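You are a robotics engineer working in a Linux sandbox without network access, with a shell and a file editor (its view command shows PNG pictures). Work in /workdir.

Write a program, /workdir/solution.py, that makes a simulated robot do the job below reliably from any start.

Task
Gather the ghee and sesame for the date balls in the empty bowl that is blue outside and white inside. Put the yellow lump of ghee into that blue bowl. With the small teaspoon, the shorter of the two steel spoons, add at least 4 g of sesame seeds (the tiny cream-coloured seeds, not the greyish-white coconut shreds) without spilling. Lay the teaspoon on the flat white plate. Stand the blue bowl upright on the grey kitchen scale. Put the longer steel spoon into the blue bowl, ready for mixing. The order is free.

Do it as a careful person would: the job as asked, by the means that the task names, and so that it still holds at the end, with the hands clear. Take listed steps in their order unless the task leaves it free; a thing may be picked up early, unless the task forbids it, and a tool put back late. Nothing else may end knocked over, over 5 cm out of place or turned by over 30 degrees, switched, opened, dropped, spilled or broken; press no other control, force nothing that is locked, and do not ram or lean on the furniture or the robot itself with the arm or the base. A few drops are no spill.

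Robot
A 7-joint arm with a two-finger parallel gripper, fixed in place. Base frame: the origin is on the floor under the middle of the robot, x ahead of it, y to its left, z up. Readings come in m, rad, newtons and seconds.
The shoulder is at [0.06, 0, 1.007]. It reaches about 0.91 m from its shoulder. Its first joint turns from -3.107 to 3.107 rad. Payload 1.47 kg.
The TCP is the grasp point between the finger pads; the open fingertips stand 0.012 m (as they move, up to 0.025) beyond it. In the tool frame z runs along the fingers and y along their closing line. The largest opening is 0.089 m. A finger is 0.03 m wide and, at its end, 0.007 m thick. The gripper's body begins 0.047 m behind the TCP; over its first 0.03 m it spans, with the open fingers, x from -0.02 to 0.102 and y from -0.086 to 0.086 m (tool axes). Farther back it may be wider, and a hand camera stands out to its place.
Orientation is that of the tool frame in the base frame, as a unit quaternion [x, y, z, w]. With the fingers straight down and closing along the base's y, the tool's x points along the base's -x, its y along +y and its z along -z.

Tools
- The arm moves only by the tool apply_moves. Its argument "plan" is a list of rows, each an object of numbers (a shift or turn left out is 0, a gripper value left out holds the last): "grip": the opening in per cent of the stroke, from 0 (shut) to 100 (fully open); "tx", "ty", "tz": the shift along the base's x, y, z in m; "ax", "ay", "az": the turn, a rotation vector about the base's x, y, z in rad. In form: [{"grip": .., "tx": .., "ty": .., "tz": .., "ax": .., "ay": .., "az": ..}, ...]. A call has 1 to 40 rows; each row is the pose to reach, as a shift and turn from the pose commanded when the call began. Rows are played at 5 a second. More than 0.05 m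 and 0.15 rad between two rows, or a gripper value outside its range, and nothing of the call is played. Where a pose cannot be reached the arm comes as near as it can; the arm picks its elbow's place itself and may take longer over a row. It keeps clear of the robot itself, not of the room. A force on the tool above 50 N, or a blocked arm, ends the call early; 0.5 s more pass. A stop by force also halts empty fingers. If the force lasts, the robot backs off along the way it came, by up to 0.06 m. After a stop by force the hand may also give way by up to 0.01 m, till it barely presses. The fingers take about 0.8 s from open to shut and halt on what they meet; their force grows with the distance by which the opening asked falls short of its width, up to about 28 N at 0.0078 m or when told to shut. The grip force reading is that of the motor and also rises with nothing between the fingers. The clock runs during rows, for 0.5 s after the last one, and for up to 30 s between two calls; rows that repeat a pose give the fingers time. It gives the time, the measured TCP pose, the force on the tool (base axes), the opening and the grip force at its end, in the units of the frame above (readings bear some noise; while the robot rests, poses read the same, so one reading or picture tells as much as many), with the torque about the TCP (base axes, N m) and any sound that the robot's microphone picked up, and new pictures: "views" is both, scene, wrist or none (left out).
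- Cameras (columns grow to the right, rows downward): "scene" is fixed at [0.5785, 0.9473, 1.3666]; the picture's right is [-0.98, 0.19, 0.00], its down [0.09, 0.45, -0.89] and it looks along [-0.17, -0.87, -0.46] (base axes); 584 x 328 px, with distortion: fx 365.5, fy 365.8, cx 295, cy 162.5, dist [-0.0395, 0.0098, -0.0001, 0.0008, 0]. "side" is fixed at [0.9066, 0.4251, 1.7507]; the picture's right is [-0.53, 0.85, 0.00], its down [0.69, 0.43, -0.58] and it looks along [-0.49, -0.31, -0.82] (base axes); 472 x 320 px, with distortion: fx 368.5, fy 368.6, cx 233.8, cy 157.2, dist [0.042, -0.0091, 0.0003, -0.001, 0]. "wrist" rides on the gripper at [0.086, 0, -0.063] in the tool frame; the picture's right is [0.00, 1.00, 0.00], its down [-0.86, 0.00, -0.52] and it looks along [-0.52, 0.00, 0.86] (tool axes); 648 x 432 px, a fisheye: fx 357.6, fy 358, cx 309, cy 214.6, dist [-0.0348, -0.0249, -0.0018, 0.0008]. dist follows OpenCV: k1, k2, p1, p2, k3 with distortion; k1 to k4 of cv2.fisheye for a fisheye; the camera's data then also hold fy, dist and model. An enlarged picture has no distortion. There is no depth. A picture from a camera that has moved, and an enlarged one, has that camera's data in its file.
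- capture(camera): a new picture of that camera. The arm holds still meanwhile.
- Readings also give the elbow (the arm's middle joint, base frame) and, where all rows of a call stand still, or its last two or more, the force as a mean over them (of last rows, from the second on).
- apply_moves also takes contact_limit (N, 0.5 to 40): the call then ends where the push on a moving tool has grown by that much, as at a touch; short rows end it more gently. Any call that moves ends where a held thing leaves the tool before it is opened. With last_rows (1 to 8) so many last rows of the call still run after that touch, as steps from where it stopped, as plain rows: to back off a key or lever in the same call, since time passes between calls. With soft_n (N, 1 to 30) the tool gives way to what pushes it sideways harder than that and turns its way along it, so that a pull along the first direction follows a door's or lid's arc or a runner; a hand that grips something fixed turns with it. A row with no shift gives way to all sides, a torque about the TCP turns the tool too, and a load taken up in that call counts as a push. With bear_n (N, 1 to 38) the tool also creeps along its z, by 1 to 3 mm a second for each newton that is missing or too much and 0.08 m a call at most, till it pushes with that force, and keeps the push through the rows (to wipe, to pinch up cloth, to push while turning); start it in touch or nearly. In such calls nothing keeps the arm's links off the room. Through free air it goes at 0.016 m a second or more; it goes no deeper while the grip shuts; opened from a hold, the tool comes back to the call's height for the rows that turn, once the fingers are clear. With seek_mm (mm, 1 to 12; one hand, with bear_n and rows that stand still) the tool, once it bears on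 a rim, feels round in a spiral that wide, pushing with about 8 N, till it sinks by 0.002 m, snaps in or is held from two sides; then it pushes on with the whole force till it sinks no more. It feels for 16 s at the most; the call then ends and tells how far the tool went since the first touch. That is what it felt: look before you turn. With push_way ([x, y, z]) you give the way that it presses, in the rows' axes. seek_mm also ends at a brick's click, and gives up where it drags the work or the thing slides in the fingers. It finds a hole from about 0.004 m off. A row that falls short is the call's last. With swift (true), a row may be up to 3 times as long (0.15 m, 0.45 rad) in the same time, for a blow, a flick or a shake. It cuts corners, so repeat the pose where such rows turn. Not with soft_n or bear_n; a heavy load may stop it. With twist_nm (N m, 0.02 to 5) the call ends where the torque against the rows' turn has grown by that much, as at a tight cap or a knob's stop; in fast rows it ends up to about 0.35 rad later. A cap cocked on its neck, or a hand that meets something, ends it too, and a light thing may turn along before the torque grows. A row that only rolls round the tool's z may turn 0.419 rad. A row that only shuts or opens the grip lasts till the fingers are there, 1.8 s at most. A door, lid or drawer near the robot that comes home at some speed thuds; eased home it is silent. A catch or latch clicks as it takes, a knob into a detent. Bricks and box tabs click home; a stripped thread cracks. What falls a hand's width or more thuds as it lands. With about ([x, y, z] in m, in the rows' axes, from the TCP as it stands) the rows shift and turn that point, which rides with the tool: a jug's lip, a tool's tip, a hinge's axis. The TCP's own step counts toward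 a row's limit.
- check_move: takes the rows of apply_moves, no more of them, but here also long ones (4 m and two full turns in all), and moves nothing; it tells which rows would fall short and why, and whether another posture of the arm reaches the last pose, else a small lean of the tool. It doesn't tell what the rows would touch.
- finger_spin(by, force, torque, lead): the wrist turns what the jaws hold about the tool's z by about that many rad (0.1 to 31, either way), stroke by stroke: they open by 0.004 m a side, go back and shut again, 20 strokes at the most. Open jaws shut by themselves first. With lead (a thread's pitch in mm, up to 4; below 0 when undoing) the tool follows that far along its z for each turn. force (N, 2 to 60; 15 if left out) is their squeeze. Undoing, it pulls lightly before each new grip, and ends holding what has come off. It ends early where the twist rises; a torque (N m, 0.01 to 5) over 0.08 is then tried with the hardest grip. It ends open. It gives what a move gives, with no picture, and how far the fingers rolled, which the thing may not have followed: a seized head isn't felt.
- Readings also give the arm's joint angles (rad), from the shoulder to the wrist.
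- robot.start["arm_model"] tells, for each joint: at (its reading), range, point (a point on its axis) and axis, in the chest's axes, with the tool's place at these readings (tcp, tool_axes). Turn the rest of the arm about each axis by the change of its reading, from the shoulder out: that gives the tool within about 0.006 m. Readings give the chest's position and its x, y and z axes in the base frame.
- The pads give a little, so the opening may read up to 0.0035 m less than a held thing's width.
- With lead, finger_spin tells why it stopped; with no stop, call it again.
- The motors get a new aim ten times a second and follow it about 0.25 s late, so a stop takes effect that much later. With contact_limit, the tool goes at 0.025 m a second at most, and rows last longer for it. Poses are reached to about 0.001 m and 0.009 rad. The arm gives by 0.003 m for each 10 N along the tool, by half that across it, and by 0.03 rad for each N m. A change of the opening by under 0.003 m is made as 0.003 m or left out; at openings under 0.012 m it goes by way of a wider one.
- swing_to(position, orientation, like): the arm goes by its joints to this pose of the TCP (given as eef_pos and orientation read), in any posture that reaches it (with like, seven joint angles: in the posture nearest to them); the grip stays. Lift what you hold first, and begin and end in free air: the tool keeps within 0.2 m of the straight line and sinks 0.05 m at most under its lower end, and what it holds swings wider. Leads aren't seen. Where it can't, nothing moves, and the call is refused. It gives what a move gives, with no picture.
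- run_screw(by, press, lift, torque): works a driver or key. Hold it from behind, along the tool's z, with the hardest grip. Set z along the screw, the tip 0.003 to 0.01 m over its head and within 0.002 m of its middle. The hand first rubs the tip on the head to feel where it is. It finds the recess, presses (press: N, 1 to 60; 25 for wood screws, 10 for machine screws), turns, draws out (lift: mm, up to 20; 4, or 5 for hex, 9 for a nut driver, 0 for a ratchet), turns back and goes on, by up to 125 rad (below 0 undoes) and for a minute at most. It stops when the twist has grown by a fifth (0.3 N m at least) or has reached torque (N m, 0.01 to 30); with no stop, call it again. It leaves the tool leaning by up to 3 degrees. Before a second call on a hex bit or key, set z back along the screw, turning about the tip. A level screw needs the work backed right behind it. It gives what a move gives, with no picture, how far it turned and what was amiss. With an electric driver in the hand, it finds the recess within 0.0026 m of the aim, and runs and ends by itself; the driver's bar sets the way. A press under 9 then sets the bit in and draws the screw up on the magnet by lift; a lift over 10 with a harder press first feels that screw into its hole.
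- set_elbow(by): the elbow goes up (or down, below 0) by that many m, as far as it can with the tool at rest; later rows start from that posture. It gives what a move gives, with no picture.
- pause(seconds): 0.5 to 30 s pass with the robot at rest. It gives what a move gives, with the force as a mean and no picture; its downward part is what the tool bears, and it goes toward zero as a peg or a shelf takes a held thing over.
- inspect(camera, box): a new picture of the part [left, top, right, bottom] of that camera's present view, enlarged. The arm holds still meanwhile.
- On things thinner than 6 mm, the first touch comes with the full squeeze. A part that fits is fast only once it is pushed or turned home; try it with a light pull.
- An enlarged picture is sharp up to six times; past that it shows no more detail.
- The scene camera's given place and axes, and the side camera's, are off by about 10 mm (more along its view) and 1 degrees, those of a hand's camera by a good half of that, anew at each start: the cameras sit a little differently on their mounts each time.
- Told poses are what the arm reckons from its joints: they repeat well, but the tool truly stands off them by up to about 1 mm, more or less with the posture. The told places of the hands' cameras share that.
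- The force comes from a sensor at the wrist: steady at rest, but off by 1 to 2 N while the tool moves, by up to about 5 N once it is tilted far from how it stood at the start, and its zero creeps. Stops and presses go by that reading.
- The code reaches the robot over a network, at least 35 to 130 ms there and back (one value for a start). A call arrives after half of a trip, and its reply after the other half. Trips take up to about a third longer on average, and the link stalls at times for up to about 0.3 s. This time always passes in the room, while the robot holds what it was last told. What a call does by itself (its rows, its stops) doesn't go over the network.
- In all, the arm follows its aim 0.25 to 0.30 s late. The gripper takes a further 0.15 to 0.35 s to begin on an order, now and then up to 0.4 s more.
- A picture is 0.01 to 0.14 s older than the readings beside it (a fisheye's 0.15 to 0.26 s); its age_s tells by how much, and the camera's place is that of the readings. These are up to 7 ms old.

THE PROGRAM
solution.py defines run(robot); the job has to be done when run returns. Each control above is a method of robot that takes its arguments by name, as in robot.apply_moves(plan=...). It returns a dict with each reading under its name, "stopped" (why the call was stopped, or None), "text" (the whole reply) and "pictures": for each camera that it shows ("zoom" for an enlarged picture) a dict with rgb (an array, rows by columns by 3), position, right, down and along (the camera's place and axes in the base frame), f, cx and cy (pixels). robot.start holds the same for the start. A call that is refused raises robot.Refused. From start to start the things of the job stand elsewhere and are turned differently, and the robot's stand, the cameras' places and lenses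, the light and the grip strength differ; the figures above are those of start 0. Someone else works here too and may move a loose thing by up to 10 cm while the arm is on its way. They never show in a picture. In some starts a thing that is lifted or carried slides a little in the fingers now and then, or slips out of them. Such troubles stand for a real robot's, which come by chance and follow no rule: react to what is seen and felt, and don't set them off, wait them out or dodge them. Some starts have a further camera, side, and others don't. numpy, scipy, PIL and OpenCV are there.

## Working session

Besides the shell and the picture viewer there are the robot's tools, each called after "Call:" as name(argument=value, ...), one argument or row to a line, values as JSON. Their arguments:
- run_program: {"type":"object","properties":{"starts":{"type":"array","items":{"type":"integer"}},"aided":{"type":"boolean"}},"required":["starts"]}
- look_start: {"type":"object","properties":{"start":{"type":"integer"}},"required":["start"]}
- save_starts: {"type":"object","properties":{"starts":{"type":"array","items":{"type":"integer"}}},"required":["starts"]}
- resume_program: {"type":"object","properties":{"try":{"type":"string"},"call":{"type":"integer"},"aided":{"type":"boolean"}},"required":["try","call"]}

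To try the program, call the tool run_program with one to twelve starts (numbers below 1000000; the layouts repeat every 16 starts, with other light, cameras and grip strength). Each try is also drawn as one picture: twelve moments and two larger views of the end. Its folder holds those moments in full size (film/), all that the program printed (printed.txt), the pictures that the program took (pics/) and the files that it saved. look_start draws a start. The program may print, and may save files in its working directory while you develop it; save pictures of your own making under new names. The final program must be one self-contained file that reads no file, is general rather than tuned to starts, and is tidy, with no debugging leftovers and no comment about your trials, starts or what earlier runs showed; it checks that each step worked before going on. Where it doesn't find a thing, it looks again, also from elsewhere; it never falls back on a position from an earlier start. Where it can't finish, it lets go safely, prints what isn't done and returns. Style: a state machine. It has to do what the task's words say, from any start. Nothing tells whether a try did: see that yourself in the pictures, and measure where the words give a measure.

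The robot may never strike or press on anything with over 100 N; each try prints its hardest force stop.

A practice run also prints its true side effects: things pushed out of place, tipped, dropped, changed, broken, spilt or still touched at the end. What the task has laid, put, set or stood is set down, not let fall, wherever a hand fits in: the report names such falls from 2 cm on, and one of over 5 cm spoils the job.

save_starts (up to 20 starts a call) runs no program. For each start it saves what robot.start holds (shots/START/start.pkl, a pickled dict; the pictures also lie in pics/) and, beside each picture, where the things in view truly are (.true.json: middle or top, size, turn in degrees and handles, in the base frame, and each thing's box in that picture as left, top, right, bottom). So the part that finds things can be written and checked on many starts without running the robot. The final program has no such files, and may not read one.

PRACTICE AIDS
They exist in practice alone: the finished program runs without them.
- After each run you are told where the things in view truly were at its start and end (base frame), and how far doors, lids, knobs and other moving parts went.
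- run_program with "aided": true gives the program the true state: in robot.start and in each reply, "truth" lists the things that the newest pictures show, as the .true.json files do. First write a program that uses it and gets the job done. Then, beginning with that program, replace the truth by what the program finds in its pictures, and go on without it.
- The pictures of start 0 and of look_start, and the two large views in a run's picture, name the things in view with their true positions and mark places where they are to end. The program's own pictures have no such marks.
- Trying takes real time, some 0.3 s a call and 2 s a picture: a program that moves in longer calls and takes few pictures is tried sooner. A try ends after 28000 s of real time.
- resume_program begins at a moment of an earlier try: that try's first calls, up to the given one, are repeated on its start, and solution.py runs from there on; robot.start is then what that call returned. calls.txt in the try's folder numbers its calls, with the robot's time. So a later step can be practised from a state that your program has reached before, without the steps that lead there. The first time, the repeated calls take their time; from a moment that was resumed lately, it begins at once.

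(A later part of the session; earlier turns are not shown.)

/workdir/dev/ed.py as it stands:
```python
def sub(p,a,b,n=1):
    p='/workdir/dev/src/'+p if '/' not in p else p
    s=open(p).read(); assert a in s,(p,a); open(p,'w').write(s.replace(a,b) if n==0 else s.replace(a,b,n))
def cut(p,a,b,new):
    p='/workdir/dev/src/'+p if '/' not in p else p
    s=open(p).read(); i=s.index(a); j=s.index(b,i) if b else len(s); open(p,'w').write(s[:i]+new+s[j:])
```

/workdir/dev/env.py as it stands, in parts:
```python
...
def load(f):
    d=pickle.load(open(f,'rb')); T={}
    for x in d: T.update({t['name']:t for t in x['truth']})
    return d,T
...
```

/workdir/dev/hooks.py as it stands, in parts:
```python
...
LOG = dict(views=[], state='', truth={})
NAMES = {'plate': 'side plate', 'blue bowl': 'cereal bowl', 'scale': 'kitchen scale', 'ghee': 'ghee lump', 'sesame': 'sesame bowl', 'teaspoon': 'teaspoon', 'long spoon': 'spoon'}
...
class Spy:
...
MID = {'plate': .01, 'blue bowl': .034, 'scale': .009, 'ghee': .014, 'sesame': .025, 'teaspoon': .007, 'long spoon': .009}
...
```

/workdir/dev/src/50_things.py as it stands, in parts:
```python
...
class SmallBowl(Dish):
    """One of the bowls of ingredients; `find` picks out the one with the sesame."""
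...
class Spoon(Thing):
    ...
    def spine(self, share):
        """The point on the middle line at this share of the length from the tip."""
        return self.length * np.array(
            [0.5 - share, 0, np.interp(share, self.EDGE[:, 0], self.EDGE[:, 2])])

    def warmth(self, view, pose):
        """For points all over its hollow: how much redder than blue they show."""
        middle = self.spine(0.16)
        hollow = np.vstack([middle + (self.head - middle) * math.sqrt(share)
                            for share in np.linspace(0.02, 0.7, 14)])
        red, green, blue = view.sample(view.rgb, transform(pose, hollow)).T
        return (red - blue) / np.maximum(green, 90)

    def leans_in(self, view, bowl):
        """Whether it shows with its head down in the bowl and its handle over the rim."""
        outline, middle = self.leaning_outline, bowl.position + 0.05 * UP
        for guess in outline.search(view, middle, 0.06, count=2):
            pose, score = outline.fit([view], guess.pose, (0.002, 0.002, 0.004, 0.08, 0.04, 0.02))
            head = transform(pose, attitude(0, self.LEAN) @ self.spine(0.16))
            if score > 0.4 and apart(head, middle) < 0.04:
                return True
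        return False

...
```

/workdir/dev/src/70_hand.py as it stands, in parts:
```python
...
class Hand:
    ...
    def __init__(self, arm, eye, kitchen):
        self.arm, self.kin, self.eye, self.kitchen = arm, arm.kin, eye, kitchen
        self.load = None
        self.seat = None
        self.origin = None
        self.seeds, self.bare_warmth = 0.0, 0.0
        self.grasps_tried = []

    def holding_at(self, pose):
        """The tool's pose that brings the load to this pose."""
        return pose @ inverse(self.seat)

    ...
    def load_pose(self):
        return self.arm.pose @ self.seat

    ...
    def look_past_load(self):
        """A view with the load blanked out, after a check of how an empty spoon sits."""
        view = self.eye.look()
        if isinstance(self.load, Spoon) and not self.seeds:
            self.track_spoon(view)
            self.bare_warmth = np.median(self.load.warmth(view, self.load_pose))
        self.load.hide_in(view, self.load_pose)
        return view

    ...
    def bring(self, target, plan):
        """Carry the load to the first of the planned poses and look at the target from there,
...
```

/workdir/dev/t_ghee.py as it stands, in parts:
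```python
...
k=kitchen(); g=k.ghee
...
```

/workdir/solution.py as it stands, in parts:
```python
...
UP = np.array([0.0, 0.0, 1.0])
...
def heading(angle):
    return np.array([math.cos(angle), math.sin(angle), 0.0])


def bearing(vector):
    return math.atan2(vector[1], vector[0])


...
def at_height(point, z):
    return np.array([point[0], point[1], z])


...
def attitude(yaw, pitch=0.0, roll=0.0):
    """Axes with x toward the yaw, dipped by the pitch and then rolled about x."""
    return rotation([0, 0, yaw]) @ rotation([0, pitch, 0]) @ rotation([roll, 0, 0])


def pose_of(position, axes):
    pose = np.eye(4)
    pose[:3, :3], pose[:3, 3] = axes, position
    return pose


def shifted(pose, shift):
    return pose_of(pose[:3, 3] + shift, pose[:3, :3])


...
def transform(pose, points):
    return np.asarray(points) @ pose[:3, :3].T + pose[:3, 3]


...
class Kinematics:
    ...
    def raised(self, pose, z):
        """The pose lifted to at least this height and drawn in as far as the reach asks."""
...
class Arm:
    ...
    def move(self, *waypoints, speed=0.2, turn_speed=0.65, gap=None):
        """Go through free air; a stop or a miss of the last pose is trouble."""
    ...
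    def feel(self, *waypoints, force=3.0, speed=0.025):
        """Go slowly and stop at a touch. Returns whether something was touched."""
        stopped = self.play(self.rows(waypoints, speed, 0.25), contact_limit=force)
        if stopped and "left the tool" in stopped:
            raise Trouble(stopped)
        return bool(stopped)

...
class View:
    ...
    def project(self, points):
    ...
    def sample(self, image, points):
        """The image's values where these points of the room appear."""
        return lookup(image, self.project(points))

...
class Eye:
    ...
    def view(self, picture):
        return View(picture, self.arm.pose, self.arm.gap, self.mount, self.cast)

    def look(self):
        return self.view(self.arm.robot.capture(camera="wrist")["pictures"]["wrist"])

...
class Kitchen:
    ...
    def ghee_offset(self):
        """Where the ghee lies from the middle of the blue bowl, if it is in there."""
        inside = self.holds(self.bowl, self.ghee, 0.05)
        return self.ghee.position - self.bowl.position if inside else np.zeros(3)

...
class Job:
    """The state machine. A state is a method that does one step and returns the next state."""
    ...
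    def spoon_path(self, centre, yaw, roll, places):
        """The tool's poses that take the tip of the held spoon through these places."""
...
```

```bash
cd /workdir; cat dev/src/80_job.py; cat dev/hooks.py dev/setup.py dev/build.sh
```

```text
# ---------------------------------------------------------------- the job

GHEE = "the ghee in the blue bowl"
SESAME = "the sesame in the blue bowl"
TEASPOON = "the teaspoon on the plate"
BOWL = "the blue bowl on the scale"
LONG_SPOON = "the long spoon in the blue bowl"


class Job:
    """The state machine. A state is a method that does one step and returns the next state."""

    TRIES = 8
    SEEDS_WANTED = 5.5
    HEAPED_SPOONFUL = 4.0
    PINCH_GAP = 0.022

    # Places of the teaspoon's tip: along its heading from the bowl's middle, height over the
    # seeds or over the blue bowl's foot, and the dip of the spoon in degrees.
    OVER_SEEDS = (0.024, 0.032, -4)
    DIP = ((-0.018, 0.022, 40), (-0.018, 0.006, 40))
    DIG = ((0.002, -0.014, 38), (0.018, -0.018, 30), (0.028, -0.010, 22), (0.028, 0.002, 13),
           (0.026, 0.017, 3), OVER_SEEDS)
    POUR = ((0.015, 0.095, -4), (0.020, 0.055, 35), (0.000, 0.062, 65))

    def __init__(self, robot):
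        self.robot = robot
        self.arm = Arm(robot)
        self.kin = self.arm.kin
        self.eye = Eye(self.arm)
        self.kitchen = Kitchen(self.eye)
        self.hand = Hand(self.arm, self.eye, self.kitchen)
        self.goals = {GHEE: self.take_ghee, SESAME: self.take_teaspoon,
                      TEASPOON: self.take_teaspoon, BOWL: self.take_bowl,
                      LONG_SPOON: self.take_long_spoon}
        self.goal, self.done, self.tries, self.troubles = None, set(), Counter(), []
        self.seeds_poured, self.scoops = 0.0, 0

    def run(self):
        state = self.survey
        while state:
            try:
                state = state()
            except (Trouble, self.robot.Refused) as trouble:
                print(f"Trouble in {state.__name__}: {trouble}")
                self.troubles.append(state)
                if state == self.give_up:
                    break
                state = self.give_up if self.troubles[-3:] == [self.recover] * 3 else self.recover
        missing = [goal for goal in self.goals if goal not in self.done]
        print("Not done: " + "; ".join(missing) if missing else "The job is done.")

    # -------- choosing and recovering

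    def survey(self):
        self.kitchen.survey()
        return self.choose

    def choose(self):
        for goal, state in self.goals.items():
            if goal not in self.done and self.tries[goal] < self.TRIES:
                self.goal = goal
                self.tries[goal] += 1
                return state
        return self.review

    def achieve(self):
        self.done.add(self.goal)
        return self.choose

    def review(self):
        """Look once more at what has been set down; what no longer holds is done again."""
        for goal, holds in ((TEASPOON, self.teaspoon_on_plate), (BOWL, self.bowl_on_scale),
                            (LONG_SPOON, self.long_spoon_in_bowl)):
            if goal in self.done:
                self.done.remove(goal)
                if not holds():
                    return self.choose
                self.done.add(goal)
        return self.withdraw

    def recover(self):
        """With the load still in hand try the step again, else put it back and start afresh."""
        hand, failed = self.hand, self.troubles[-1]
        if not hand.holds_load():
            lost, below = hand.load, hand.load and at_height(hand.load_pose[:3, 3], COUNTER)
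            hand.come_free()
            if lost:
                lost.pose = None
                self.kitchen.seek(lost, below)
            return self.choose
        self.arm.move(self.kin.raised(self.arm.pose, self.arm.position[2] + 0.03), speed=0.06)
        carrying = (self.put_ghee, self.scoop, self.pour, self.lay_teaspoon, self.put_bowl,
                    self.put_long_spoon)
        if failed in carrying and self.troubles.count(failed) % 3 and self.kitchen.knows_places():
            return failed
        hand.put_back()
        return self.choose

    def give_up(self):
        if self.hand.holds_load():
            self.hand.put_down_here()
        return self.withdraw()

    def withdraw(self):
        self.arm.travel(self.kin.raised(self.arm.pose, COUNTER + 0.3))

    def known(self, *things):
        for thing in things:
            if thing.pose is None:
                self.kitchen.seek(thing)

    # -------- the ghee

    def take_ghee(self):
        ghee, hand = self.kitchen.ghee, self.hand
        self.known(self.kitchen.bowl, ghee)
        if self.kitchen.holds(self.kitchen.bowl, ghee, 0.045):
            return self.achieve

        def plan():
            options = []
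            for twist, pitch in itertools.product(np.linspace(-1.5, 1.5, 7), (0, 0.25)):
                axes = hand_axes(self.kin.azimuth(ghee.position) + twist, pitch)
                grasp = drawn_back(pose_of(ghee.position + 0.012 * UP, axes), 0.016)
                options.append((0.2 * abs(twist) + 2 * pitch, [drawn_back(grasp, 0.09), grasp]))
            return hand.choose(options, STROKE, [self.kitchen.plate])

        hand.reach_in(hand.approach(ghee, plan), 0.08)
        for gap in np.arange(0.0666, 0.025, -0.0032):
            self.arm.grip(gap)
            if self.arm.squeeze > 2.7:
                break
        else:
            raise Trouble("the fingers found no ghee")
        hand.take(ghee)
        if not hand.holds_load():
            raise Trouble("the ghee did not come up")
        return self.put_ghee

    def put_ghee(self):
        bowl, ghee, hand = self.kitchen.bowl, self.kitchen.ghee, self.hand

        def plan():
            options = []
            for twist in np.linspace(-1.5, 1.5, 7):
                facing = self.kin.azimuth(bowl.position) + twist
                place = bowl.position + 0.016 * heading(facing) + (bowl.floor + 0.003) * UP
                down = hand.facing(facing, place)
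                options.append((abs(twist), [shifted(down, (bowl.height + 0.004) * UP), down]))
            return hand.choose(options, self.arm.gap, [bowl])

        hand.set_down(hand.bring(bowl, plan)[-1], force=2.0)
        hand.let_go()
        if not self.kitchen.rests_on(ghee, bowl, 0.045):
            raise Trouble("the ghee is not in the bowl")
        return self.achieve

    # -------- the spoons

    def spoon_grasps(self, spoon):
        """Pinches of a spoon's handle: whether the camera is on the side of its head, the hand's
        pitch, a price for straying from the best pinch, and the poses.

        A spoon may rest rolled to one side. The hand rolls half as far: square enough not to
        turn it over, level enough for both fingertips to reach the handle.
        """
        yaw, roll = bearing(spoon.pose[:3, 0]), math.asin(spoon.pose[2, 1])
        fingers = np.vstack(finger_points(self.PINCH_GAP))
        for head_side, pitch, skew, slide in itertools.product(
                (True, False), (0, 0.15, -0.15, 0.3, -0.3, 0.42, -0.42),
                (0, 0.12, -0.12, 0.25, -0.25), (0, 0.12)):
            point = transform(spoon.pose, spoon.spine(spoon.grip_share - slide))
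            axes = attitude(yaw, 0, roll / 2 + skew) @ hand_axes(math.pi * (not head_side), pitch)
            grasp = drawn_back(pose_of(point, axes), finger_reach(self.PINCH_GAP) - 0.010)
            lowest = transform(grasp, fingers)[:, 2].min()
            grasp = drawn_back(grasp, max(self.kitchen.support(spoon, point) - 0.002 - lowest, 0))
            yield head_side, pitch, 4 * abs(skew) + 8 * slide, [drawn_back(grasp, 0.08), grasp]

    def take_spoon(self, spoon, plan):
        self.hand.reach_in(self.hand.approach(spoon, plan), self.PINCH_GAP, slack=0.007)
        self.arm.grip(0)
        if not 0.004 < self.arm.gap < 0.016:
            raise Trouble(f"the fingers missed the {spoon.name}")
        self.hand.take(spoon)
        if not self.hand.track_spoon(self.eye.look()):
            raise Trouble(f"the {spoon.name} does not show between the fingers")

    def take_teaspoon(self):
        spoon = self.kitchen.teaspoon
        self.known(self.kitchen.sesame, self.kitchen.bowl, self.kitchen.plate)

        def plan():
            options = [(price + abs(pitch - 0.15) + 0.9 * (not head_side or pitch < 0.1), poses)
                       for head_side, pitch, price, poses in self.spoon_grasps(spoon)]
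            return self.hand.choose(options, self.PINCH_GAP, [self.kitchen.plate])

        self.take_spoon(spoon, plan)
        ready = self.goal == SESAME and self.held_for_scooping()
        return self.scoop if ready else self.lay_teaspoon

    def held_for_scooping(self):
        """Whether the spoon's hollow faces the camera and the hand stands as scooping needs."""
        facing, pitch, roll = hand_angles(self.hand.seat[:3, :3].T)
        reach = transform(self.hand.seat, self.hand.load.tip)[0]
        return abs(facing) < 0.3 and 0.03 < pitch < 0.6 and abs(roll) < 0.3 and reach > 0.07

    def spoon_path(self, centre, yaw, roll, places):
        """The tool's poses that take the tip of the held spoon through these places."""
        poses = []
        for along, height, dip in places:
            axes = attitude(yaw, 0, roll) @ attitude(0, math.radians(dip))
            tip = centre + along * heading(yaw) + height * UP
            poses.append(self.hand.holding_at(pose_of(tip - axes @ self.hand.load.tip, axes)))
        return poses

    def scooping_path(self):
        """Scoops run across the line from the robot, each in a lane of its own."""
        sesame, options = self.kitchen.sesame, []
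        lane = (0.0, -0.011, 0.011)[self.scoops % 3]
        for side, twist, lean in itertools.product((-1, 1), (1.5, 1.3, 1.7, 1.1), (0, 0.08, 0.16, 0.24)):
            yaw = self.kin.azimuth(sesame.position) + side * twist
            centre = sesame.position + lane * heading(yaw + math.pi / 2) + sesame.SEED_LEVEL * UP
            path = self.spoon_path(centre, yaw, -side * lean, (self.OVER_SEEDS, *self.DIP, *self.DIG))
            turn = abs(wrap(yaw - bearing(self.hand.load_pose[:3, 0])))
            options.append((0.15 * turn + 0.4 * abs(twist - 1.5) + 3 * lean, path))
        return self.hand.choose(options, self.arm.gap, [sesame])

    def scoop(self):
        path = self.hand.bring(self.kitchen.sesame, self.scooping_path)
        if not self.held_for_scooping():
            return self.lay_teaspoon
        self.scoops += 1
        self.arm.move(*path[:3], speed=0.07, turn_speed=0.5)
        if self.arm.feel(*path[3:], force=9.0, speed=0.02):
            raise Trouble("the teaspoon met something hard")
        self.hand.seeds = self.weigh_spoonful(self.eye.look())
        if not self.hand.seeds:
            raise Trouble("the teaspoon came up empty")
        return self.pour

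    def weigh_spoonful(self, view):
        """A low estimate of the grams on the teaspoon, from how much of it the seeds cover."""
        hand = self.hand
        share = np.mean(hand.load.warmth(view, hand.load_pose) > hand.bare_warmth + 0.09)
        return self.HEAPED_SPOONFUL * share ** 2 if share > 0.35 else 0.0

    def pour(self):
        bowl, hand = self.kitchen.bowl, self.hand
        yaw, roll = bearing(hand.load_pose[:3, 0]), math.asin(hand.load_pose[2, 1])

        def plan():
            centre = bowl.position - 0.012 * heading(bearing(self.kitchen.ghee_offset()))
            return hand.choose([(abs(turn), self.spoon_path(centre, yaw + turn, roll, self.POUR))
                                for turn in np.linspace(-0.9, 0.9, 7)], self.arm.gap, [bowl])

        self.arm.move(self.kin.raised(self.arm.pose, plan()[0][2, 3]), plan()[0], speed=0.06, turn_speed=0.25)
        brought = min(hand.seeds, self.weigh_spoonful(hand.check_target(bowl)))
        path = plan()
        self.arm.move(*path, speed=0.04, turn_speed=0.4)
        self.arm.move(*path[1::-1], speed=0.1)
        hand.seeds = self.weigh_spoonful(self.eye.look())
        self.seeds_poured += max(brought - hand.seeds, 0)
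        if hand.seeds:
            raise Trouble("seeds stayed on the teaspoon")
        if self.seeds_poured < self.SEEDS_WANTED:
            return self.scoop
        self.done.add(SESAME)
        self.goal = TEASPOON
        return self.lay_teaspoon

    def lay_teaspoon(self):
        """Lay it across the line from the robot: from there it can be taken for scooping, too."""
        plate, hand = self.kitchen.plate, self.hand

        def plan():
            options = []
            for twist, roll in itertools.product(np.linspace(-2.4, 2.4, 13), (0, 0.3, -0.3, 0.8, -0.8)):
                axes = attitude(self.kin.azimuth(plate.position) + twist, 0, roll)
                down = hand.holding_at(pose_of(plate.position + (plate.floor + 0.001) * UP, axes))
                lean = math.acos(-down[2, 2])
                turn = pose_error(down, self.arm.pose)[1]
                options.append((abs(abs(twist) - 1.6) + 0.1 * turn + 2 * abs(roll) + 10 * max(lean - 0.55, 0),
                                [shifted(down, 0.04 * UP), down]))
            return hand.choose(options, self.arm.gap, [plate])

        hand.set_down(hand.bring(plate, plan)[-1], force=2.5)
        hand.let_go()
        if not self.teaspoon_on_plate():
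            raise Trouble("the teaspoon is not on the plate")
        return self.achieve if self.goal == TEASPOON else self.choose

    def teaspoon_on_plate(self):
        return self.kitchen.rests_on(self.kitchen.teaspoon, self.kitchen.plate, 0.035)

    # -------- the bowl

    def take_bowl(self):
        bowl, hand = self.kitchen.bowl, self.hand
        self.known(self.kitchen.scale)

        def plan():
            options = []
            for swing, side in itertools.product(np.linspace(-2, 2, 11), (1, -1)):
                spoke = self.kin.azimuth(bowl.position) + math.pi + swing
                rim = bowl.position + (bowl.radius - 0.0015) * heading(spoke) + bowl.height * UP
                grasp = drawn_back(pose_of(rim, hand_axes(spoke + side * math.pi / 2, 0, 0.31 * side)), -0.004)
                options.append((abs(swing) + 0.1 * side, [drawn_back(grasp, 0.085), grasp]))
            return hand.choose(options, 0.03, [bowl])

        hand.reach_in(hand.approach(bowl, plan), 0.03)
        unloaded = self.arm.reading["ft_force"][2]
        self.arm.grip(0)
        if not 0.003 < self.arm.gap < 0.022:
            raise Trouble("the fingers missed the bowl's rim")
        hand.take(bowl)
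        if self.arm.reading["ft_force"][2] > unloaded - 1.2:
            raise Trouble("the bowl did not come up")
        return self.put_bowl

    def put_bowl(self):
        bowl, scale, hand = self.kitchen.bowl, self.kitchen.scale, self.hand

        def plan():
            pan, options = transform(scale.pose, scale.PAN), []
            spoke = bearing(self.arm.position - hand.load_pose[:3, 3])
            for swing in np.linspace(-1, 1, 9):
                turn = self.kin.azimuth(pan) + math.pi + swing - spoke
                down = hand.holding_at(pose_of(pan, attitude(bearing(hand.load_pose[:3, 0]) + turn)))
                options.append((abs(swing), [shifted(down, 0.025 * UP), down]))
            return hand.choose(options, self.arm.gap, [bowl, scale])

        hand.set_down(hand.bring(scale, plan)[-1], force=3.0)
        hand.let_go()
        if not self.bowl_on_scale():
            raise Trouble("the bowl is not on the middle of the scale")
        self.kitchen.ghee.pose = bowl.pose
        self.kitchen.spot(self.kitchen.ghee, self.eye.look(), 0.05)
        return self.achieve

    def bowl_on_scale(self):
        return self.kitchen.rests_on(self.kitchen.bowl, self.kitchen.scale, 0.04)

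    # -------- the long spoon

    def mixing_places(self, seat):
        """Ways to lean the long spoon in the bowl, its tip low on one side, its handle over the rim."""
        bowl, spoon, options = self.kitchen.bowl, self.kitchen.long_spoon, []
        for swing, roll in itertools.product(np.linspace(-2.0, 2.0, 11), (0, 0.25, -0.25)):
            yaw = self.kin.azimuth(bowl.position) + math.pi + swing
            axes = attitude(yaw, spoon.LEAN, roll)
            tip = bowl.position + 0.04 * heading(yaw) + 0.018 * UP
            down = pose_of(tip - axes @ spoon.tip, axes) @ inverse(seat)
            if transform(down, HAND_UNDERSIDE)[:, 2].min() > bowl.position[2] + bowl.height + 0.012:
                on_ghee = self.kitchen.ghee_offset() @ heading(yaw)
                cost = 0.2 * abs(swing) + 2 * abs(roll) + 30 * on_ghee
                options.append((cost, [shifted(down, 0.064 * UP), down]))
        return options

    def take_long_spoon(self):
        spoon = self.kitchen.long_spoon
        self.known(self.kitchen.bowl)
        if self.tries[LONG_SPOON] > 1 and self.long_spoon_in_bowl():
            return self.achieve

        def leads_into_bowl(poses):
            places = self.mixing_places(inverse(poses[-1]) @ spoon.pose)
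            return any(self.kin.reaches(*place) for _, place in places)

        def plan():
            options = [(price + abs(pitch) + 0.3 * head_side, poses)
                       for head_side, pitch, price, poses in self.spoon_grasps(spoon)]
            return self.hand.choose(options, self.PINCH_GAP, usable=leads_into_bowl)

        self.take_spoon(spoon, plan)
        return self.put_long_spoon

    def put_long_spoon(self):
        bowl, hand = self.kitchen.bowl, self.hand
        down = hand.bring(bowl, lambda: hand.choose(self.mixing_places(hand.seat), self.arm.gap, [bowl]))[-1]
        hand.set_down(down, force=2.0, overshoot=0.004)
        hand.let_go(0.012)
        if not self.long_spoon_in_bowl():
            raise Trouble("the long spoon does not lean in the bowl")
        return self.achieve

    def long_spoon_in_bowl(self):
        return self.kitchen.leans_in(self.kitchen.long_spoon, self.kitchen.bowl)


def run(robot):
    Job(robot).run()


# ---- development hooks (not part of the final program)
import pickle, traceback, time
LOG = dict(views=[], state='', truth={})
NAMES = {'plate': 'side plate', 'blue bowl': 'cereal bowl', 'scale': 'kitchen scale', 'ghee': 'ghee lump', 'sesame': 'sesame bowl', 'teaspoon': 'teaspoon', 'long spoon': 'spoon'}
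def dlog(*a):
    with open('log.txt', 'a') as f: print(*a, file=f)
def f3(v): return np.round(np.asarray(v, float), 3).tolist()
class Spy:
    def __init__(s, robot): s.r = robot; s.start = robot.start; s.Refused = robot.Refused; s.job = None
    def __getattr__(s, name):
        def call(**kw):
            rep = getattr(s.r, name)(**kw)
            if 'truth' in rep and rep.get('pictures'): LOG['truth'] = {t['name']: t for t in rep['truth']}
            if name in ('capture', 'inspect'):
                j = s.job; pic = list(rep['pictures'].values())[0]
                LOG['views'].append(dict(tag=LOG['state'], kind=name, pic=pic, truth=rep.get('truth'), pose=j.arm.pose, gap=j.arm.gap, mount=j.eye.mount, cast=j.eye.cast,
                                         load=j.hand.load and j.hand.load.name, seat=j.hand.seat))
                dlog('   pic', len(LOG['views']) - 1, name)
            else:
                dlog('  ', name, len(kw.get('plan', [])), 't', rep['time_s'], 'p', f3(rep['eef_pos']), 'F', rep['ft_force'], 'gap', rep['finger_gap'], 'gf', rep['grip_force'], 'q7', rep['joint angles'][6], 'q3', rep['joint angles'][2], (rep['stopped'] or '')[:90])
            return rep
        return call
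def versus(name, pose, lift=0):
    t = LOG['truth'].get(NAMES.get(name))
    if not t: return ''
    c = np.array(t['centre']); mid = transform(pose, [0, 0, lift])
    return f"err {f3(mid - c)} yaw {math.degrees(bearing(pose[:3, 0])):.0f}/{t.get('yaw')} tilt {math.degrees(math.acos(min(1, pose[2, 2]))):.0f}/{t.get('tilt')}"
MID = {'plate': .01, 'blue bowl': .034, 'scale': .009, 'ghee': .014, 'sesame': .025, 'teaspoon': .007, 'long spoon': .009}
_sight = Kitchen.sight
def sight(self, thing, view, point, half):
    s = _sight(self, thing, view, point, half)
    if s or half < 0.25: dlog('   sight', thing.name, s and (round(s.score, 2), f3(s.pose[:3, 3])), versus(thing.name, s.pose, MID[thing.name]) if s else '')
    return s
Kitchen.sight = sight
_track = Hand.track_spoon
def track(self, view):
    old = self.seat; ok = _track(self, view)
    d = inverse(old) @ self.seat
    dlog('   track', ok, round(float(self.load.held_outline.score([view], self.load_pose)), 2), 'moved', f3(transform(d, self.load.spine(self.load.grip_share)) - self.load.spine(self.load.grip_share)), f3(rotation_vector(d[:3, :3])), 'angles', f3(hand_angles(self.seat[:3, :3].T)), versus(self.load.name, self.load_pose, MID[self.load.name]))
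    return ok
Hand.track_spoon = track
def _state(name):
    fn = getattr(Job, name)
    def state(self):
        LOG['state'] = name; dlog(name, self.arm.reading['time_s'])
        try: return fn(self)
        except Trouble as t: dlog('TROUBLE', t); raise
    state.__name__ = name; setattr(Job, name, state)
for _n in [n for n in vars(Job) if n.startswith(('take_', 'put_', 'lay_')) and n != 'take_spoon' or n in ('survey', 'scoop', 'pour', 'recover', 'withdraw', 'review')]: _state(_n)
def zoom_at(job, points, pad=6):
    v = job.eye.look(); p = v.project(points); lo, hi = p.min(0) - pad, p.max(0) + pad
    c, r = (lo + hi) / 2, (hi - lo).max() / 2
    return job.robot.inspect(camera='wrist', box=[int(max(0, c[0] - r)), int(max(0, c[1] - r)), int(min(648, c[0] + r)), int(min(432, c[1] + r))])
def read_scale(job):
    k = job.kitchen; LOG['state'] = 'final'
    for tw in (1.0, -1.0): job.eye.look_from_above(k.bowl.position + .03 * UP, 0.27, tw)
    LOG['state'] = 'display'
    P = transform(k.scale.pose, [-0.085, 0, 0.018])
    job.eye.look_from_above(P - 0.03 * k.scale.pose[:3, 0], 0.3)
    rep = zoom_at(job, P + ring(0.045, 0)); cv2.imwrite('display.png', cv2.resize(rep['pictures']['zoom']['rgb'][:, :, ::-1], (160, 160), interpolation=cv2.INTER_AREA))
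def run(robot):
    spy = Spy(robot); job = spy.job = Job(spy)
    try:
        setup(job); job.run()
        pass
    except Exception: print(traceback.format_exc())
    pickle.dump(LOG['views'], open('views.pkl', 'wb'))
    print('tries', list(job.tries.values()), 'scoops', job.scoops, 'seeds', round(job.seeds_poured, 1), LOG.get('cov'), 't', job.arm.reading['time_s'])
def setup(job):
    w = job.weigh_spoonful
    def weigh(view):
        g = w(view); c = float(np.mean(job.hand.load.warmth(view, job.hand.load_pose) > job.hand.bare_warmth + .09)); dlog('   covered', round(c, 2), round(g, 2))
        if LOG['state'] == 'scoop': LOG.setdefault('cov', []).append(round(c, 2))
        return g
    job.weigh_spoonful = weigh
cd /workdir; if [ "$1" = final ]; then cat dev/src/*.py > solution.py; else cat dev/src/*.py dev/hooks.py dev/setup.py > solution.py; fi; python3 -m pyflakes solution.py 2>/dev/null; python3 -c "import ast;ast.parse(open('solution.py').read())"
```

View /workdir/start0/pics/000_side.png

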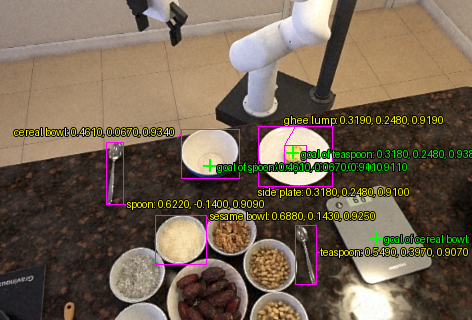

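```bash
cd /workdir; cat dev/ed.py dev/lg.sh dev/show.py dev/env.py dev/t_route.py; ls runs | tail -8; ls runs/016_start105; cat runs/016_start105/printed.txt | head -40
```

```text
def sub(p,a,b,n=1):
    p='/workdir/dev/src/'+p if '/' not in p else p
    s=open(p).read(); assert a in s,(p,a); open(p,'w').write(s.replace(a,b) if n==0 else s.replace(a,b,n))
def cut(p,a,b,new):
    p='/workdir/dev/src/'+p if '/' not in p else p
    s=open(p).read(); i=s.index(a); j=s.index(b,i) if b else len(s); open(p,'w').write(s[:i]+new+s[j:])
grep -v "apply_moves\|swing_to" /workdir/runs/$1*/log.txt | awk '/^   pic/{p=$2; next} {print (p!=""? "["p"]":"") $0; p=""}' | sed 's/np.float[0-9]*//g' | cut -c1-${4:-190} | sed -n "$2,$3p"
exec(open('/workdir/dev/env.py').read())
D=loadv(sys.argv[1]); cols=int(sys.argv[2]); s=float(sys.argv[3]); k=kitchen(); ims=[]
print([(i,x['tag']) for i,x in enumerate(D)] if len(sys.argv)<5 else '')
for i in map(int,sys.argv[4:]):
    x=D[i]; v=x['view']; im=u8(v.rgb*(0.6+0.4*v.clear[...,None]))
    if x['load'] and 'spoon' in x['load']: draw(im,v,thing_of(k,x['load']).held_outline,x['pose']@x['seat'])
    im=cv2.resize(im,None,fx=s*432/im.shape[0],fy=s*432/im.shape[0],interpolation=cv2.INTER_AREA); cv2.putText(im,f"{i} {x['tag']}",(4,14),0,.45,(0,255,0),1); ims.append(im)
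if ims: cv2.imwrite('/workdir/v/m.jpg',tile(ims,cols))
import glob,pickle,time,sys,os
exec(''.join(open(f).read() for f in sorted(glob.glob('/workdir/dev/src/*.py'))))
np.set_printoptions(precision=4,suppress=True,linewidth=170)
RUNS=sorted(glob.glob('/workdir/runs/01[01]_start*/data.pkl'))
def load(f):
    d=pickle.load(open(f,'rb')); T={}
    for x in d: T.update({t['name']:t for t in x['truth']})
    return d,T
def views_of(d,mount=np.eye(4)): return [View(x['pic'],x['pose'],x['gap'],mount) for x in d]
def cal(f):
    c=f.replace('data.pkl','mount.npy')
    if not os.path.exists(c):
        d,T=load(f); np.save(c,calibrate(views_of(d[:4])))
    return np.load(c)
def u8(a): return np.clip(a,0,255).astype(np.uint8)[:,:,::-1].copy()
def tile(ims,cols):
    h=max(i.shape[0] for i in ims); w=max(i.shape[1] for i in ims)
    ims=[np.pad(i,((0,h-i.shape[0]),(0,w-i.shape[1]),(0,0))) for i in ims]; ims+=[ims[0]*0]*(-len(ims)%cols)
    return np.vstack([np.hstack(ims[i:i+cols]) for i in range(0,len(ims),cols)])
def draw(im,v,o,pose,col=(0,255,0),s=1):
    for p in v.project(transform(pose,o.points)): cv2.circle(im,tuple(np.rint((p+.5)*s-.5).astype(int)),1 if s>1 else 0,col,-1)
    return im
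def loadv(run):
    D=pickle.load(open(glob.glob(f'/workdir/runs/{run}*/views.pkl')[0],'rb'))
    for x in D:
        x['view']=View(x['pic'],x['pose'],x['gap'],x['mount'],x['cast']); x['T']={t['name']:t for t in x['truth'] or []}
    return D
def kitchen():
    return Kitchen(None)
def thing_of(k,name): return {t.name:t for t in (k.plate,k.bowl,k.scale,k.ghee,k.sesame,k.teaspoon,k.long_spoon)}[name]
exec(open('/workdir/dev/env.py').read())
class R: 
    start=pickle.load(open('/workdir/shots/0/start.pkl','rb')); Refused=KeyError
def job_at(D,i):
    j=Job(R); k=j.kitchen; T={}
    for x in D[:i+1]: T.update(x['T'])
    P=lambda n,z:pose_of(at_height(T[n]['centre'],T[n]['centre'][2]-z),attitude(math.radians((T[n].get('yaw') or 0)+90*('scale' in n))))
    k.plate.pose=P('side plate',.01); k.bowl.pose=P('cereal bowl',.034); k.scale.pose=P('kitchen scale',.009); k.sesame.pose=P('sesame bowl',.025); k.ghee.pose=P('ghee lump',.014)
    s=k.sesame.position; k.other_bowls=[SmallBowl('o',pose_of(s+d,np.eye(3))) for d in ([-.077,.087,0],[-.057,.2,0],[.113,-.03,0],[.035,.273,0])]
    x=D[i]; j.arm.reading=dict(R.start,eef_pos=x['pose'][:3,3],orientation=Rotation.from_matrix(x['pose'][:3,:3]).as_quat(),finger_gap=x['gap'])
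    if x['load']: j.hand.load=thing_of(k,x['load']); j.hand.seat=x['seat']
    return j
if __name__=='__main__' and len(sys.argv)>2:
    D=loadv(sys.argv[1]); j=job_at(D,int(sys.argv[2])); h=j.hand; k=j.kitchen
    end=h.choose(j.mixing_places(h.seat),j.arm.gap,[k.bowl])[0]; w=h.route(end,[k.bowl])
    for p in w: print(p[:3,3],hand_angles(p[:3,:3]))
    for p in j.arm.rows(w,.12,.5)[-16:]:
        b=transform(p@h.seat,h.load.body); print(p[:3,3],round(b[:,2].min(),3),round(k.bowl.clearance(b).min(),4))
015_start112
015_start114
016_start105
016_start106
016_start109
016_start110
016_start113
016_start114
calls.txt
film
film.png
log.txt
pics
printed.txt
solution.py
views.pkl
Trouble in take_teaspoon: the fingers missed the teaspoon
Trouble in lay_teaspoon: stopped in row 1: the held thing left the tool; the commanded pose is now the measured one
Trouble in scoop: the teaspoon came up empty
Trouble in scoop: the teaspoon came up empty
Trouble in scoop: the teaspoon came up empty
Trouble in take_teaspoon: the teaspoon does not show between the fingers
Trouble in take_teaspoon: stopped in row 6: the held thing left the tool; the commanded pose is now the measured one
Trouble in scoop: the teaspoon came up empty
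Trouble in lay_teaspoon: the teaspoon met something before it was down
Trouble in scoop: the teaspoon came up empty
Trouble in scoop: the teaspoon came up empty
Trouble in take_teaspoon: the teaspoon was not where it had been seen
Trouble in take_teaspoon: the teaspoon does not show between the fingers
Trouble in recover: stopped in row 7: the held thing left the tool; the commanded pose is now the measured one
Trouble in take_teaspoon: the fingers met something on their way down
Trouble in take_teaspoon: the fingers met something on their way down
Trouble in take_teaspoon: the fingers met something on their way down
Trouble in take_teaspoon: the fingers met something on their way down
Trouble in take_teaspoon: the fingers met something on their way down
Trouble in take_teaspoon: the fingers met something on their way down
Not done: the sesame in the blue bowl; the teaspoon on the plate
tries [1, 8, 8, 1, 1] scoops 9 seeds 2.3 [0.46, 0.42, 0.47, 0.34, 0.22, 0.16, 0.17, 0.3, 0.22] t 872.0
```

```bash
cd /workdir; bash dev/lg.sh 016_start105 1 70 150; head -5 runs/016_start105/calls.txt; grep -n "15[0-9]\.\|16[0-9]\." runs/016_start105/calls.txt | head -20; ls shots
```

```text
survey 0.0
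[5]   sight plate (0.86, [0.319, 0.318, 0.9]) err [0.001, 0.0, 0.0] yaw 0/-45.0 tilt 0/0
   sight plate (0.8, [0.319, 0.318, 0.9]) err [0.001, -0.0, 0.0] yaw 0/-45.0 tilt 0/0
   sight plate (0.87, [0.319, 0.318, 0.9]) err [0.001, -0.0, 0.0] yaw 0/-45.0 tilt 0/0
   sight plate (0.73, [0.378, 0.059, 0.9]) err [0.06, -0.259, 0.0] yaw 0/-45.0 tilt 0/0
   sight plate (0.85, [0.319, 0.317, 0.9]) err [0.001, -0.001, 0.0] yaw 0/-45.0 tilt 0/0
   sight scale (0.75, [0.414, 0.584, 0.9]) 
   sight blue bowl (0.8, [0.411, 0.107, 0.9]) err [0.001, 0.001, 0.0] yaw 0/28.0 tilt 0/0
   sight blue bowl (0.73, [0.41, 0.105, 0.9]) err [0.0, -0.001, 0.0] yaw 0/28.0 tilt 0/0
   sight blue bowl (0.8, [0.411, 0.106, 0.9]) err [0.001, -0.0, 0.0] yaw 0/28.0 tilt 0/0
   sight blue bowl (0.66, [0.41, 0.106, 0.9]) err [0.0, 0.0, 0.0] yaw 0/28.0 tilt 0/0
   sight ghee ((0.9), [0.318, 0.319, 0.905]) err [-0.001, 0.001, 0.0] yaw 0/None tilt 0/None
   sight ghee ((0.94), [0.32, 0.318, 0.905]) err [0.001, 0.0, 0.0] yaw 0/None tilt 0/None
   sight ghee ((0.75), [0.324, 0.308, 0.905]) err [0.005, -0.01, 0.0] yaw 0/None tilt 0/None
   sight teaspoon (0.73, [0.537, 0.453, 0.9]) err [0.003, 0.0, 0.0] yaw -139/-140.0 tilt 0/0
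   sight teaspoon (0.75, [0.535, 0.453, 0.9]) err [0.001, -0.0, 0.0] yaw -140/-140.0 tilt 0/0
   sight long spoon (0.79, [0.677, 0.02, 0.9]) err [0.0, -0.001, 0.0] yaw -75/-76.0 tilt 0/0
   sight long spoon (0.74, [0.677, 0.021, 0.9]) err [0.0, 0.0, 0.0] yaw -76/-76.0 tilt 0/0
[6]   sight sesame ((1.08), [0.688, 0.213, 0.9]) err [0.0, -0.0, 0.0] yaw 0/-45.0 tilt 0/0
take_ghee 39.6
[7]   sight ghee ((0.91), [0.318, 0.318, 0.905]) err [-0.001, 0.0, 0.0] yaw 0/None tilt 0/None
put_ghee 62.3
[8]   sight blue bowl (0.66, [0.412, 0.107, 0.9]) err [0.002, 0.001, 0.0] yaw 0/28.0 tilt 0/0
[9]   sight blue bowl (0.8, [0.412, 0.107, 0.9]) err [0.002, -0.0, 0.0] yaw 0/28.0 tilt 0/0
   sight ghee ((0.81), [0.427, 0.108, 0.909]) err [0.0, -0.001, 0.001] yaw 0/None tilt 0/None
take_teaspoon 79.1
[10]   sight teaspoon (0.75, [0.535, 0.454, 0.9]) err [0.001, 0.001, 0.0] yaw -139/-140.0 tilt 0/0
TROUBLE the fingers missed the teaspoon
recover 94.3
take_teaspoon 97.7
[11]   sight teaspoon (0.72, [0.54, 0.505, 0.9]) err [0.001, -0.0, -0.0] yaw -144/-143.0 tilt 14/18
[12]   sight teaspoon (0.67, [0.54, 0.506, 0.9]) err [0.001, 0.001, -0.0] yaw -144/-143.0 tilt 14/18
[13]   track True 0.8 moved [0.001, -0.0, 0.0] [0.0, -0.004, 0.017] angles [3.106, 0.155, 0.126] err [0.001, 0.0, -0.0] yaw -143/-143.0 tilt 14/16
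lay_teaspoon 118.8
[14]   track True 0.63 moved [-0.0, -0.001, -0.0] [0.0, 0.033, -0.013] angles [3.12, 0.123, 0.125] err [0.003, -0.004, 0.039] yaw 142/146.0 tilt 2/13
   sight plate (0.85, [0.318, 0.318, 0.9]) err [-0.0, 0.0, 0.0] yaw 0/-45.0 tilt 0/0
TROUBLE stopped in row 1: the held thing left the tool; the commanded pose is now the measured one
recover 123.9
[15]   sight teaspoon (0.69, [0.317, 0.323, 0.905]) err [0.001, 0.0, -0.001] yaw 146/146.0 tilt 14/18
take_teaspoon 133.8
[16]   sight teaspoon (0.67, [0.317, 0.322, 0.905]) err [0.001, -0.001, -0.001] yaw 146/146.0 tilt 14/18
[17]   track True 0.68 moved [-0.0, -0.0, 0.0] [0.0, -0.041, 0.019] angles [-0.002, 0.099, -0.126] err [0.0, -0.001, -0.001] yaw 146/147.0 tilt 15/15
scoop 149.5
[18]   track True 0.51 moved [0.0, -0.001, 0.0] [0.0, 0.023, -0.004] angles [0.002, 0.122, -0.126] err [0.001, -0.001, -0.001] yaw 104/105.0 tilt 2/1
   sight sesame (2.0, [0.688, 0.213, 0.9]) err [0.0, 0.0, 0.0] yaw 0/-45.0 tilt 0/0
[19]   covered 0.46 0.83
pour 163.9
[20]   sight blue bowl (0.76, [0.411, 0.107, 0.9]) err [0.001, -0.0, 0.0] yaw 0/28.0 tilt 0/0
   covered 0.45 0.82
[21]   covered 0.19 0.0
scoop 178.5
[22]   track True 0.46 moved [0.0, 0.0, -0.0] [0.0, 0.004, -0.024] angles [0.026, 0.126, -0.126] err [-0.0, -0.001, -0.001] yaw 103/104.0 tilt 4/6
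   sight sesame (2.0, [0.689, 0.213, 0.9]) err [0.001, 0.0, 0.0] yaw 0/-45.0 tilt 0/0
[23]   covered 0.42 0.69
pour 192.5
[24]   sight blue bowl (0.75, [0.412, 0.106, 0.9]) err [0.002, -0.001, 0.0] yaw 0/28.0 tilt 0/0
   covered 0.48 0.91
[25]   covered 0.16 0.0
scoop 207.3
[26]   track True 0.45 moved [-0.0, -0.001, -0.0] [0.0, 0.049, 0.001] angles [0.026, 0.175, -0.127] err [0.001, -0.001, -0.001] yaw 105/105.0 tilt 1/5
   sight sesame (2.0, [0.689, 0.213, 0.9]) err [0.001, 0.0, 0.0] yaw 0/-45.0 tilt 0/0
[27]   covered 0.47 0.89
pour 221.0
[28]   sight blue bowl (0.74, [0.412, 0.106, 0.9]) err [0.002, -0.001, 0.0] yaw 0/28.0 tilt 0/0
   covered 0.45 0.82
[29]   covered 0.18 0.0
scoop 235.4
[30]   track True 0.38 moved [0.009, -0.0, 0.006] [-0.009, -0.713, 0.025] angles [0.003, -0.537, -0.108] err [-0.002, 0.008, 0.015] yaw 107/103.0 tilt
   sight sesame (2.0, [0.689, 0.213, 0.9]) err [0.001, 0.0, 0.0] yaw 0/-45.0 tilt 0/0
[31]   track False 0.01 moved [-0.0, -0.0, 0.0] [-0.0, 0.0, -0.0] angles [0.003, -0.537, -0.108] err [-0.005, 0.013, 0.005] yaw 116/114.0 tilt 5/42
1 4.2 s swing_to
2 5.6 s apply_moves
3 5.6 s capture
4 8.0 s swing_to
5 9.4 s apply_moves
90:90 154.9 s apply_moves
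91:91 154.9 s capture
92:92 158.3 s apply_moves
93:93 163.9 s apply_moves
94:94 164.0 s capture
0
1
10
11
12
13
14
15
2
3
4
5
6
7
8
9
```

```bash
cd /workdir; bash dev/lg.sh 016_start106 1 200 150 | grep -v "sight\|^$" | head -70; cat runs/016_start106/printed.txt
```

```text
survey 0.0
take_ghee 42.4
put_ghee 64.3
take_teaspoon 82.8
[11]   track True 0.7 moved [0.0, -0.0, 0.0] [0.0, -0.025, -0.003] angles [0.006, 0.123, 0.0] err [-0.0, -0.001, 0.001] yaw 37/38.0 tilt 1/0
scoop 99.2
[12]   track True 0.58 moved [-0.001, -0.001, -0.0] [0.0, 0.007, 0.014] angles [-0.008, 0.13, 0.0] err [0.001, -0.001, -0.0] yaw 103/103.0 tilt 4/2
[13]   covered 0.82 2.7
pour 114.7
   covered 0.74 2.16
[15]   covered 0.26 0.0
scoop 127.6
[16]   track True 0.48 moved [0.0, 0.0, 0.0] [-0.0, 0.016, 0.005] angles [-0.013, 0.146, 0.0] err [0.001, -0.001, 0.0] yaw 103/103.0 tilt 3/3
[17]   covered 0.55 1.2
pour 141.0
   covered 0.58 1.36
[19]   covered 0.24 0.0
scoop 154.2
[20]   track True 0.55 moved [0.0, 0.0, -0.0] [0.0, 0.007, 0.002] angles [-0.015, 0.153, 0.0] err [0.001, -0.0, -0.0] yaw 102/102.0 tilt 4/4
[21]   covered 0.63 1.57
pour 167.6
   covered 0.54 1.17
[23]   covered 0.27 0.0
scoop 180.4
[24]   track True 0.44 moved [0.0, 0.0, 0.0] [0.0, 0.0, -0.013] angles [-0.001, 0.153, 0.0] err [0.0, -0.0, 0.001] yaw 102/102.0 tilt 4/5
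[25]   covered 0.4 0.65
pour 193.9
   covered 0.38 0.58
[27]   covered 0.19 0.0
scoop 207.0
[28]   track True 0.5 moved [-0.0, -0.001, 0.0] [0.0, -0.004, 0.015] angles [-0.016, 0.15, 0.0] err [0.001, -0.0, -0.0] yaw 104/103.0 tilt 4/5
[29]   covered 0.55 1.22
pour 220.7
   covered 0.53 1.14
[31]   covered 0.31 0.0
lay_teaspoon 233.9
[32]   track True 0.68 moved [-0.0, 0.0, 0.0] [-0.0, -0.02, 0.001] angles [-0.018, 0.13, 0.0] err [0.001, 0.0, 0.0] yaw 143/143.0 tilt 1/3
take_bowl 254.4
put_bowl 270.0
take_long_spoon 288.4
[39]   track True 0.78 moved [0.0, 0.0, -0.0] [0.0, -0.023, 0.009] angles [3.128, 0.029, 0.003] err [0.002, -0.0, 0.0] yaw 158/157.0 tilt 1/1
put_long_spoon 303.9
[40]   track True 0.73 moved [-0.001, 0.0, 0.0] [-0.0, 0.004, -0.009] angles [3.137, 0.025, 0.003] err [0.001, 0.002, 0.001] yaw -121/-121.0 tilt 28/2
review 326.1
withdraw 337.6
The job is done.
tries [1, 1, 1, 1] scoops 5 seeds 6.2 [0.82, 0.55, 0.63, 0.4, 0.55] t 340.5
```

```bash
cd /workdir; cp -r dev/src dev/src_v3; cat > /tmp/e.py <<'EOF'
exec(open('/workdir/dev/ed.py').read())
cut('50_things.py','    def warmth(self','    def leans_in','''    def tones(self, view, pose):
        """For points all over its hollow: how light and cream-coloured they show."""
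        middle = self.spine(0.16)
        hollow = np.vstack([middle + (self.head - middle) * math.sqrt(share)
                            for share in np.linspace(0.02, 0.7, 14)])
        return view.sample(cv2.GaussianBlur(view.rgb, (0, 0), 1.5), transform(pose, hollow)) @ [1, 1, -1]

''')
sub('70_hand.py',"self.seeds, self.bare_warmth = 0.0, 0.0","self.seeds, self.bare_tones = False, None")
sub('70_hand.py',"self.bare_warmth = np.median(self.load.warmth(view, self.load_pose))","self.bare_tones = self.load.tones(view, self.load_pose)")
EOF
python /tmp/e.py
cat > dev/exp_head.py <<'EOF'
def resumed(robot, run, i, start):
    spy = Spy(robot); spy.start = pickle.load(open(f'/workdir/shots/{start}/start.pkl', 'rb')); job = spy.job = Job(spy); job.arm.reading = robot.start
    D = pickle.load(open(f'/workdir/runs/{run}/views.pkl', 'rb')); x = D[i]; k = job.kitchen; T = {}
    for y in D[:i + 1]: T.update({t['name']: t for t in y['truth'] or []})
    job.eye.mount, job.eye.cast = x['mount'], x['cast']
    P = lambda n, z: pose_of(at_height(T[n]['centre'], T[n]['centre'][2] - z), attitude(math.radians((T[n].get('yaw') or 0) + 90 * ('scale' in n))))
    for t in (k.plate, k.bowl, k.scale, k.sesame, k.ghee, k.teaspoon, k.long_spoon):
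        if NAMES[t.name] in T: t.pose = P(NAMES[t.name], MID[t.name])
    k.other_bowls = [SmallBowl('o', pose_of(k.sesame.position + d, np.eye(3))) for d in ([-.077, .087, 0], [-.057, .2, 0], [.113, -.03, 0], [.035, .273, 0])]
    if x['load']: job.hand.load = {t.name: t for t in (k.bowl, k.ghee, k.teaspoon, k.long_spoon)}[x['load']]; job.hand.seat = x['seat']
    return job
EOF
cat > dev/exp_scoop.py <<'EOF'
def run(robot):
    job = resumed(robot, '016_start105', 18, 105); h, k, arm = job.hand, job.kitchen, job.arm; sp = h.load
    def share(tag):
        LOG['state'] = tag; v = job.eye.look(); s = float(np.mean(sp.tones(v, h.load_pose) > 1.25 * h.bare_tones + 10)); print(tag, round(s, 2), end='; ')
        p = v.project(transform(h.load_pose, sp.head)); lo, hi = p.min(0) - 25, p.max(0) + 25; c, r = (lo + hi) / 2, (hi - lo).max() / 2
        job.robot.inspect(camera='wrist', box=[int(max(0, c[0] - r)), int(max(0, c[1] - r)), int(min(648, c[0] + r)), int(min(432, c[1] + r))])
    mid = None
    try:
        for name, W in VARIANTS:
            h.seeds = False
            path = h.bring(k.sesame, job.scooping_path); job.scoops += 1; h.seeds = True
            if mid is None:
                mid = shifted(path[0], at_height((k.bowl.position - k.sesame.position) / 2, 0.06)); arm.move(shifted(path[0], .06 * UP), mid); LOG['state'] = 'counter'; job.eye.look(); arm.move(shifted(path[0], .06 * UP), path[0])
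            arm.move(*path[:3], speed=0.07, turn_speed=0.5); arm.feel(*path[3:], force=9.0, speed=0.02); share(name + ' dug')
            P = h.load_pose; pivot = sp.spine(0.16); up = shifted(P, 0.012 * UP)
            def tilted(dip, roll):
                A = attitude(0, math.radians(dip), math.radians(roll)); return h.holding_at(up @ pose_of(pivot - A @ pivot, A))
            if W:
                arm.move(tilted(0, 0), speed=0.04)
                for w in W: arm.move(tilted(*w), speed=0.06, turn_speed=0.4)
                share(name + ' wobbled')
            yaw, roll = bearing(h.load_pose[:3, 0]), math.asin(h.load_pose[2, 1])
            pp = job.spoon_path(k.bowl.position - 0.012 * heading(bearing(k.ghee_offset())), yaw, roll, job.POUR)
            arm.move(job.kin.raised(arm.pose, pp[0][2, 3]), pp[0], speed=0.06, turn_speed=0.25); share(name + ' brought')
            arm.move(*pp, speed=0.04, turn_speed=0.4); arm.move(*pp[1::-1], speed=0.1)
            arm.move(shifted(pp[0], .03 * UP), mid); LOG['state'] = 'counter'; job.eye.look(); print()
    except Exception: print(traceback.format_exc())
    pickle.dump(LOG['views'], open('views.pkl', 'wb'))
VARIANTS = [('back', [(-12, 0), (0, 0)]), ('all', [(10, 0), (0, 10), (0, -10), (-6, 0), (0, 0)]), ('fwd', [(12, 0), (0, 0)]), ('none', None)]
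EOF
cat dev/src/*.py dev/hooks.py dev/exp_head.py dev/exp_scoop.py > solution.py; python3 -c "import ast;ast.parse(open('solution.py').read())"
```

```text
(no output)
```

Call:
save_starts(
  starts=[105],
)

```text
shots/105: start.pkl, pics/000_scene.true.json, pics/000_wrist.true.json, pics/000_side.true.json
```

Call:
resume_program(
  try="016_start105",
  call=91,
  aided=true,
)

```text
start 105: the program ran to its end; ended at 294 s after 73 calls; force stops 0; side effects: teaspoon is still touched; picture: runs/018_start105/film.png
truly, at the start (base frame, m): ghee lump middle [0.319, 0.318, 0.919]; cereal bowl middle [0.41, 0.106, 0.934], turned 28.0 degrees; teaspoon middle [0.534, 0.453, 0.907], turned -140.0 degrees; sesame bowl middle [0.688, 0.213, 0.925], turned -45.0 degrees; side plate middle [0.318, 0.318, 0.91], turned -45.0 degrees; kitchen scale pan top [0.425, 0.597, 0.918], turned -41.0 degrees; spoon middle [0.677, 0.021, 0.909], turned -76.0 degrees
truly, at the end (base frame, m): ghee lump middle [0.427, 0.109, 0.922]; cereal bowl middle [0.41, 0.107, 0.934], turned 28.0 degrees; teaspoon middle [0.563, 0.106, 1.023], turned 102.0 degrees; sesame bowl middle [0.688, 0.213, 0.925], turned -45.0 degrees; side plate middle [0.318, 0.318, 0.91], turned -45.0 degrees; kitchen scale pan top [0.425, 0.597, 0.918], turned -41.0 degrees; spoon middle [0.677, 0.021, 0.909], turned -76.0 degrees; walnut half middle [0.597, 0.271, 0.93], turned -54.0 degrees; walnut piece middle [0.617, 0.262, 0.927], turned -21.0 degrees; walnut piece middle [0.578, 0.276, 0.93], turned -34.0 degrees; walnut piece middle [0.606, 0.265, 0.919], turned -30.0 degrees; walnut piece middle [0.628, 0.266, 0.926], turned -44.0 degrees; walnut piece middle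 [0.582, 0.281, 0.926], turned -42.0 degrees; walnut half middle [0.62, 0.281, 0.932], turned -54.0 degrees; walnut piece middle [0.635, 0.273, 0.929], turned -34.0 degrees; walnut half middle [0.596, 0.29, 0.933], turned -46.0 degrees
truly, parts that move: kitchen scale tare button slides from 0 (shut) to 2 (open) mm: -0 at the start, -0 to -0 on the way, -0 at the end
back dug 0.85; back wobbled 0.83; back brought 0.77; 
all dug 0.84; all wobbled 0.84; all brought 0.88; 
fwd dug 0.93; fwd wobbled 0.97; fwd brought 0.97; 
none dug 0.88; none brought 0.9;
```

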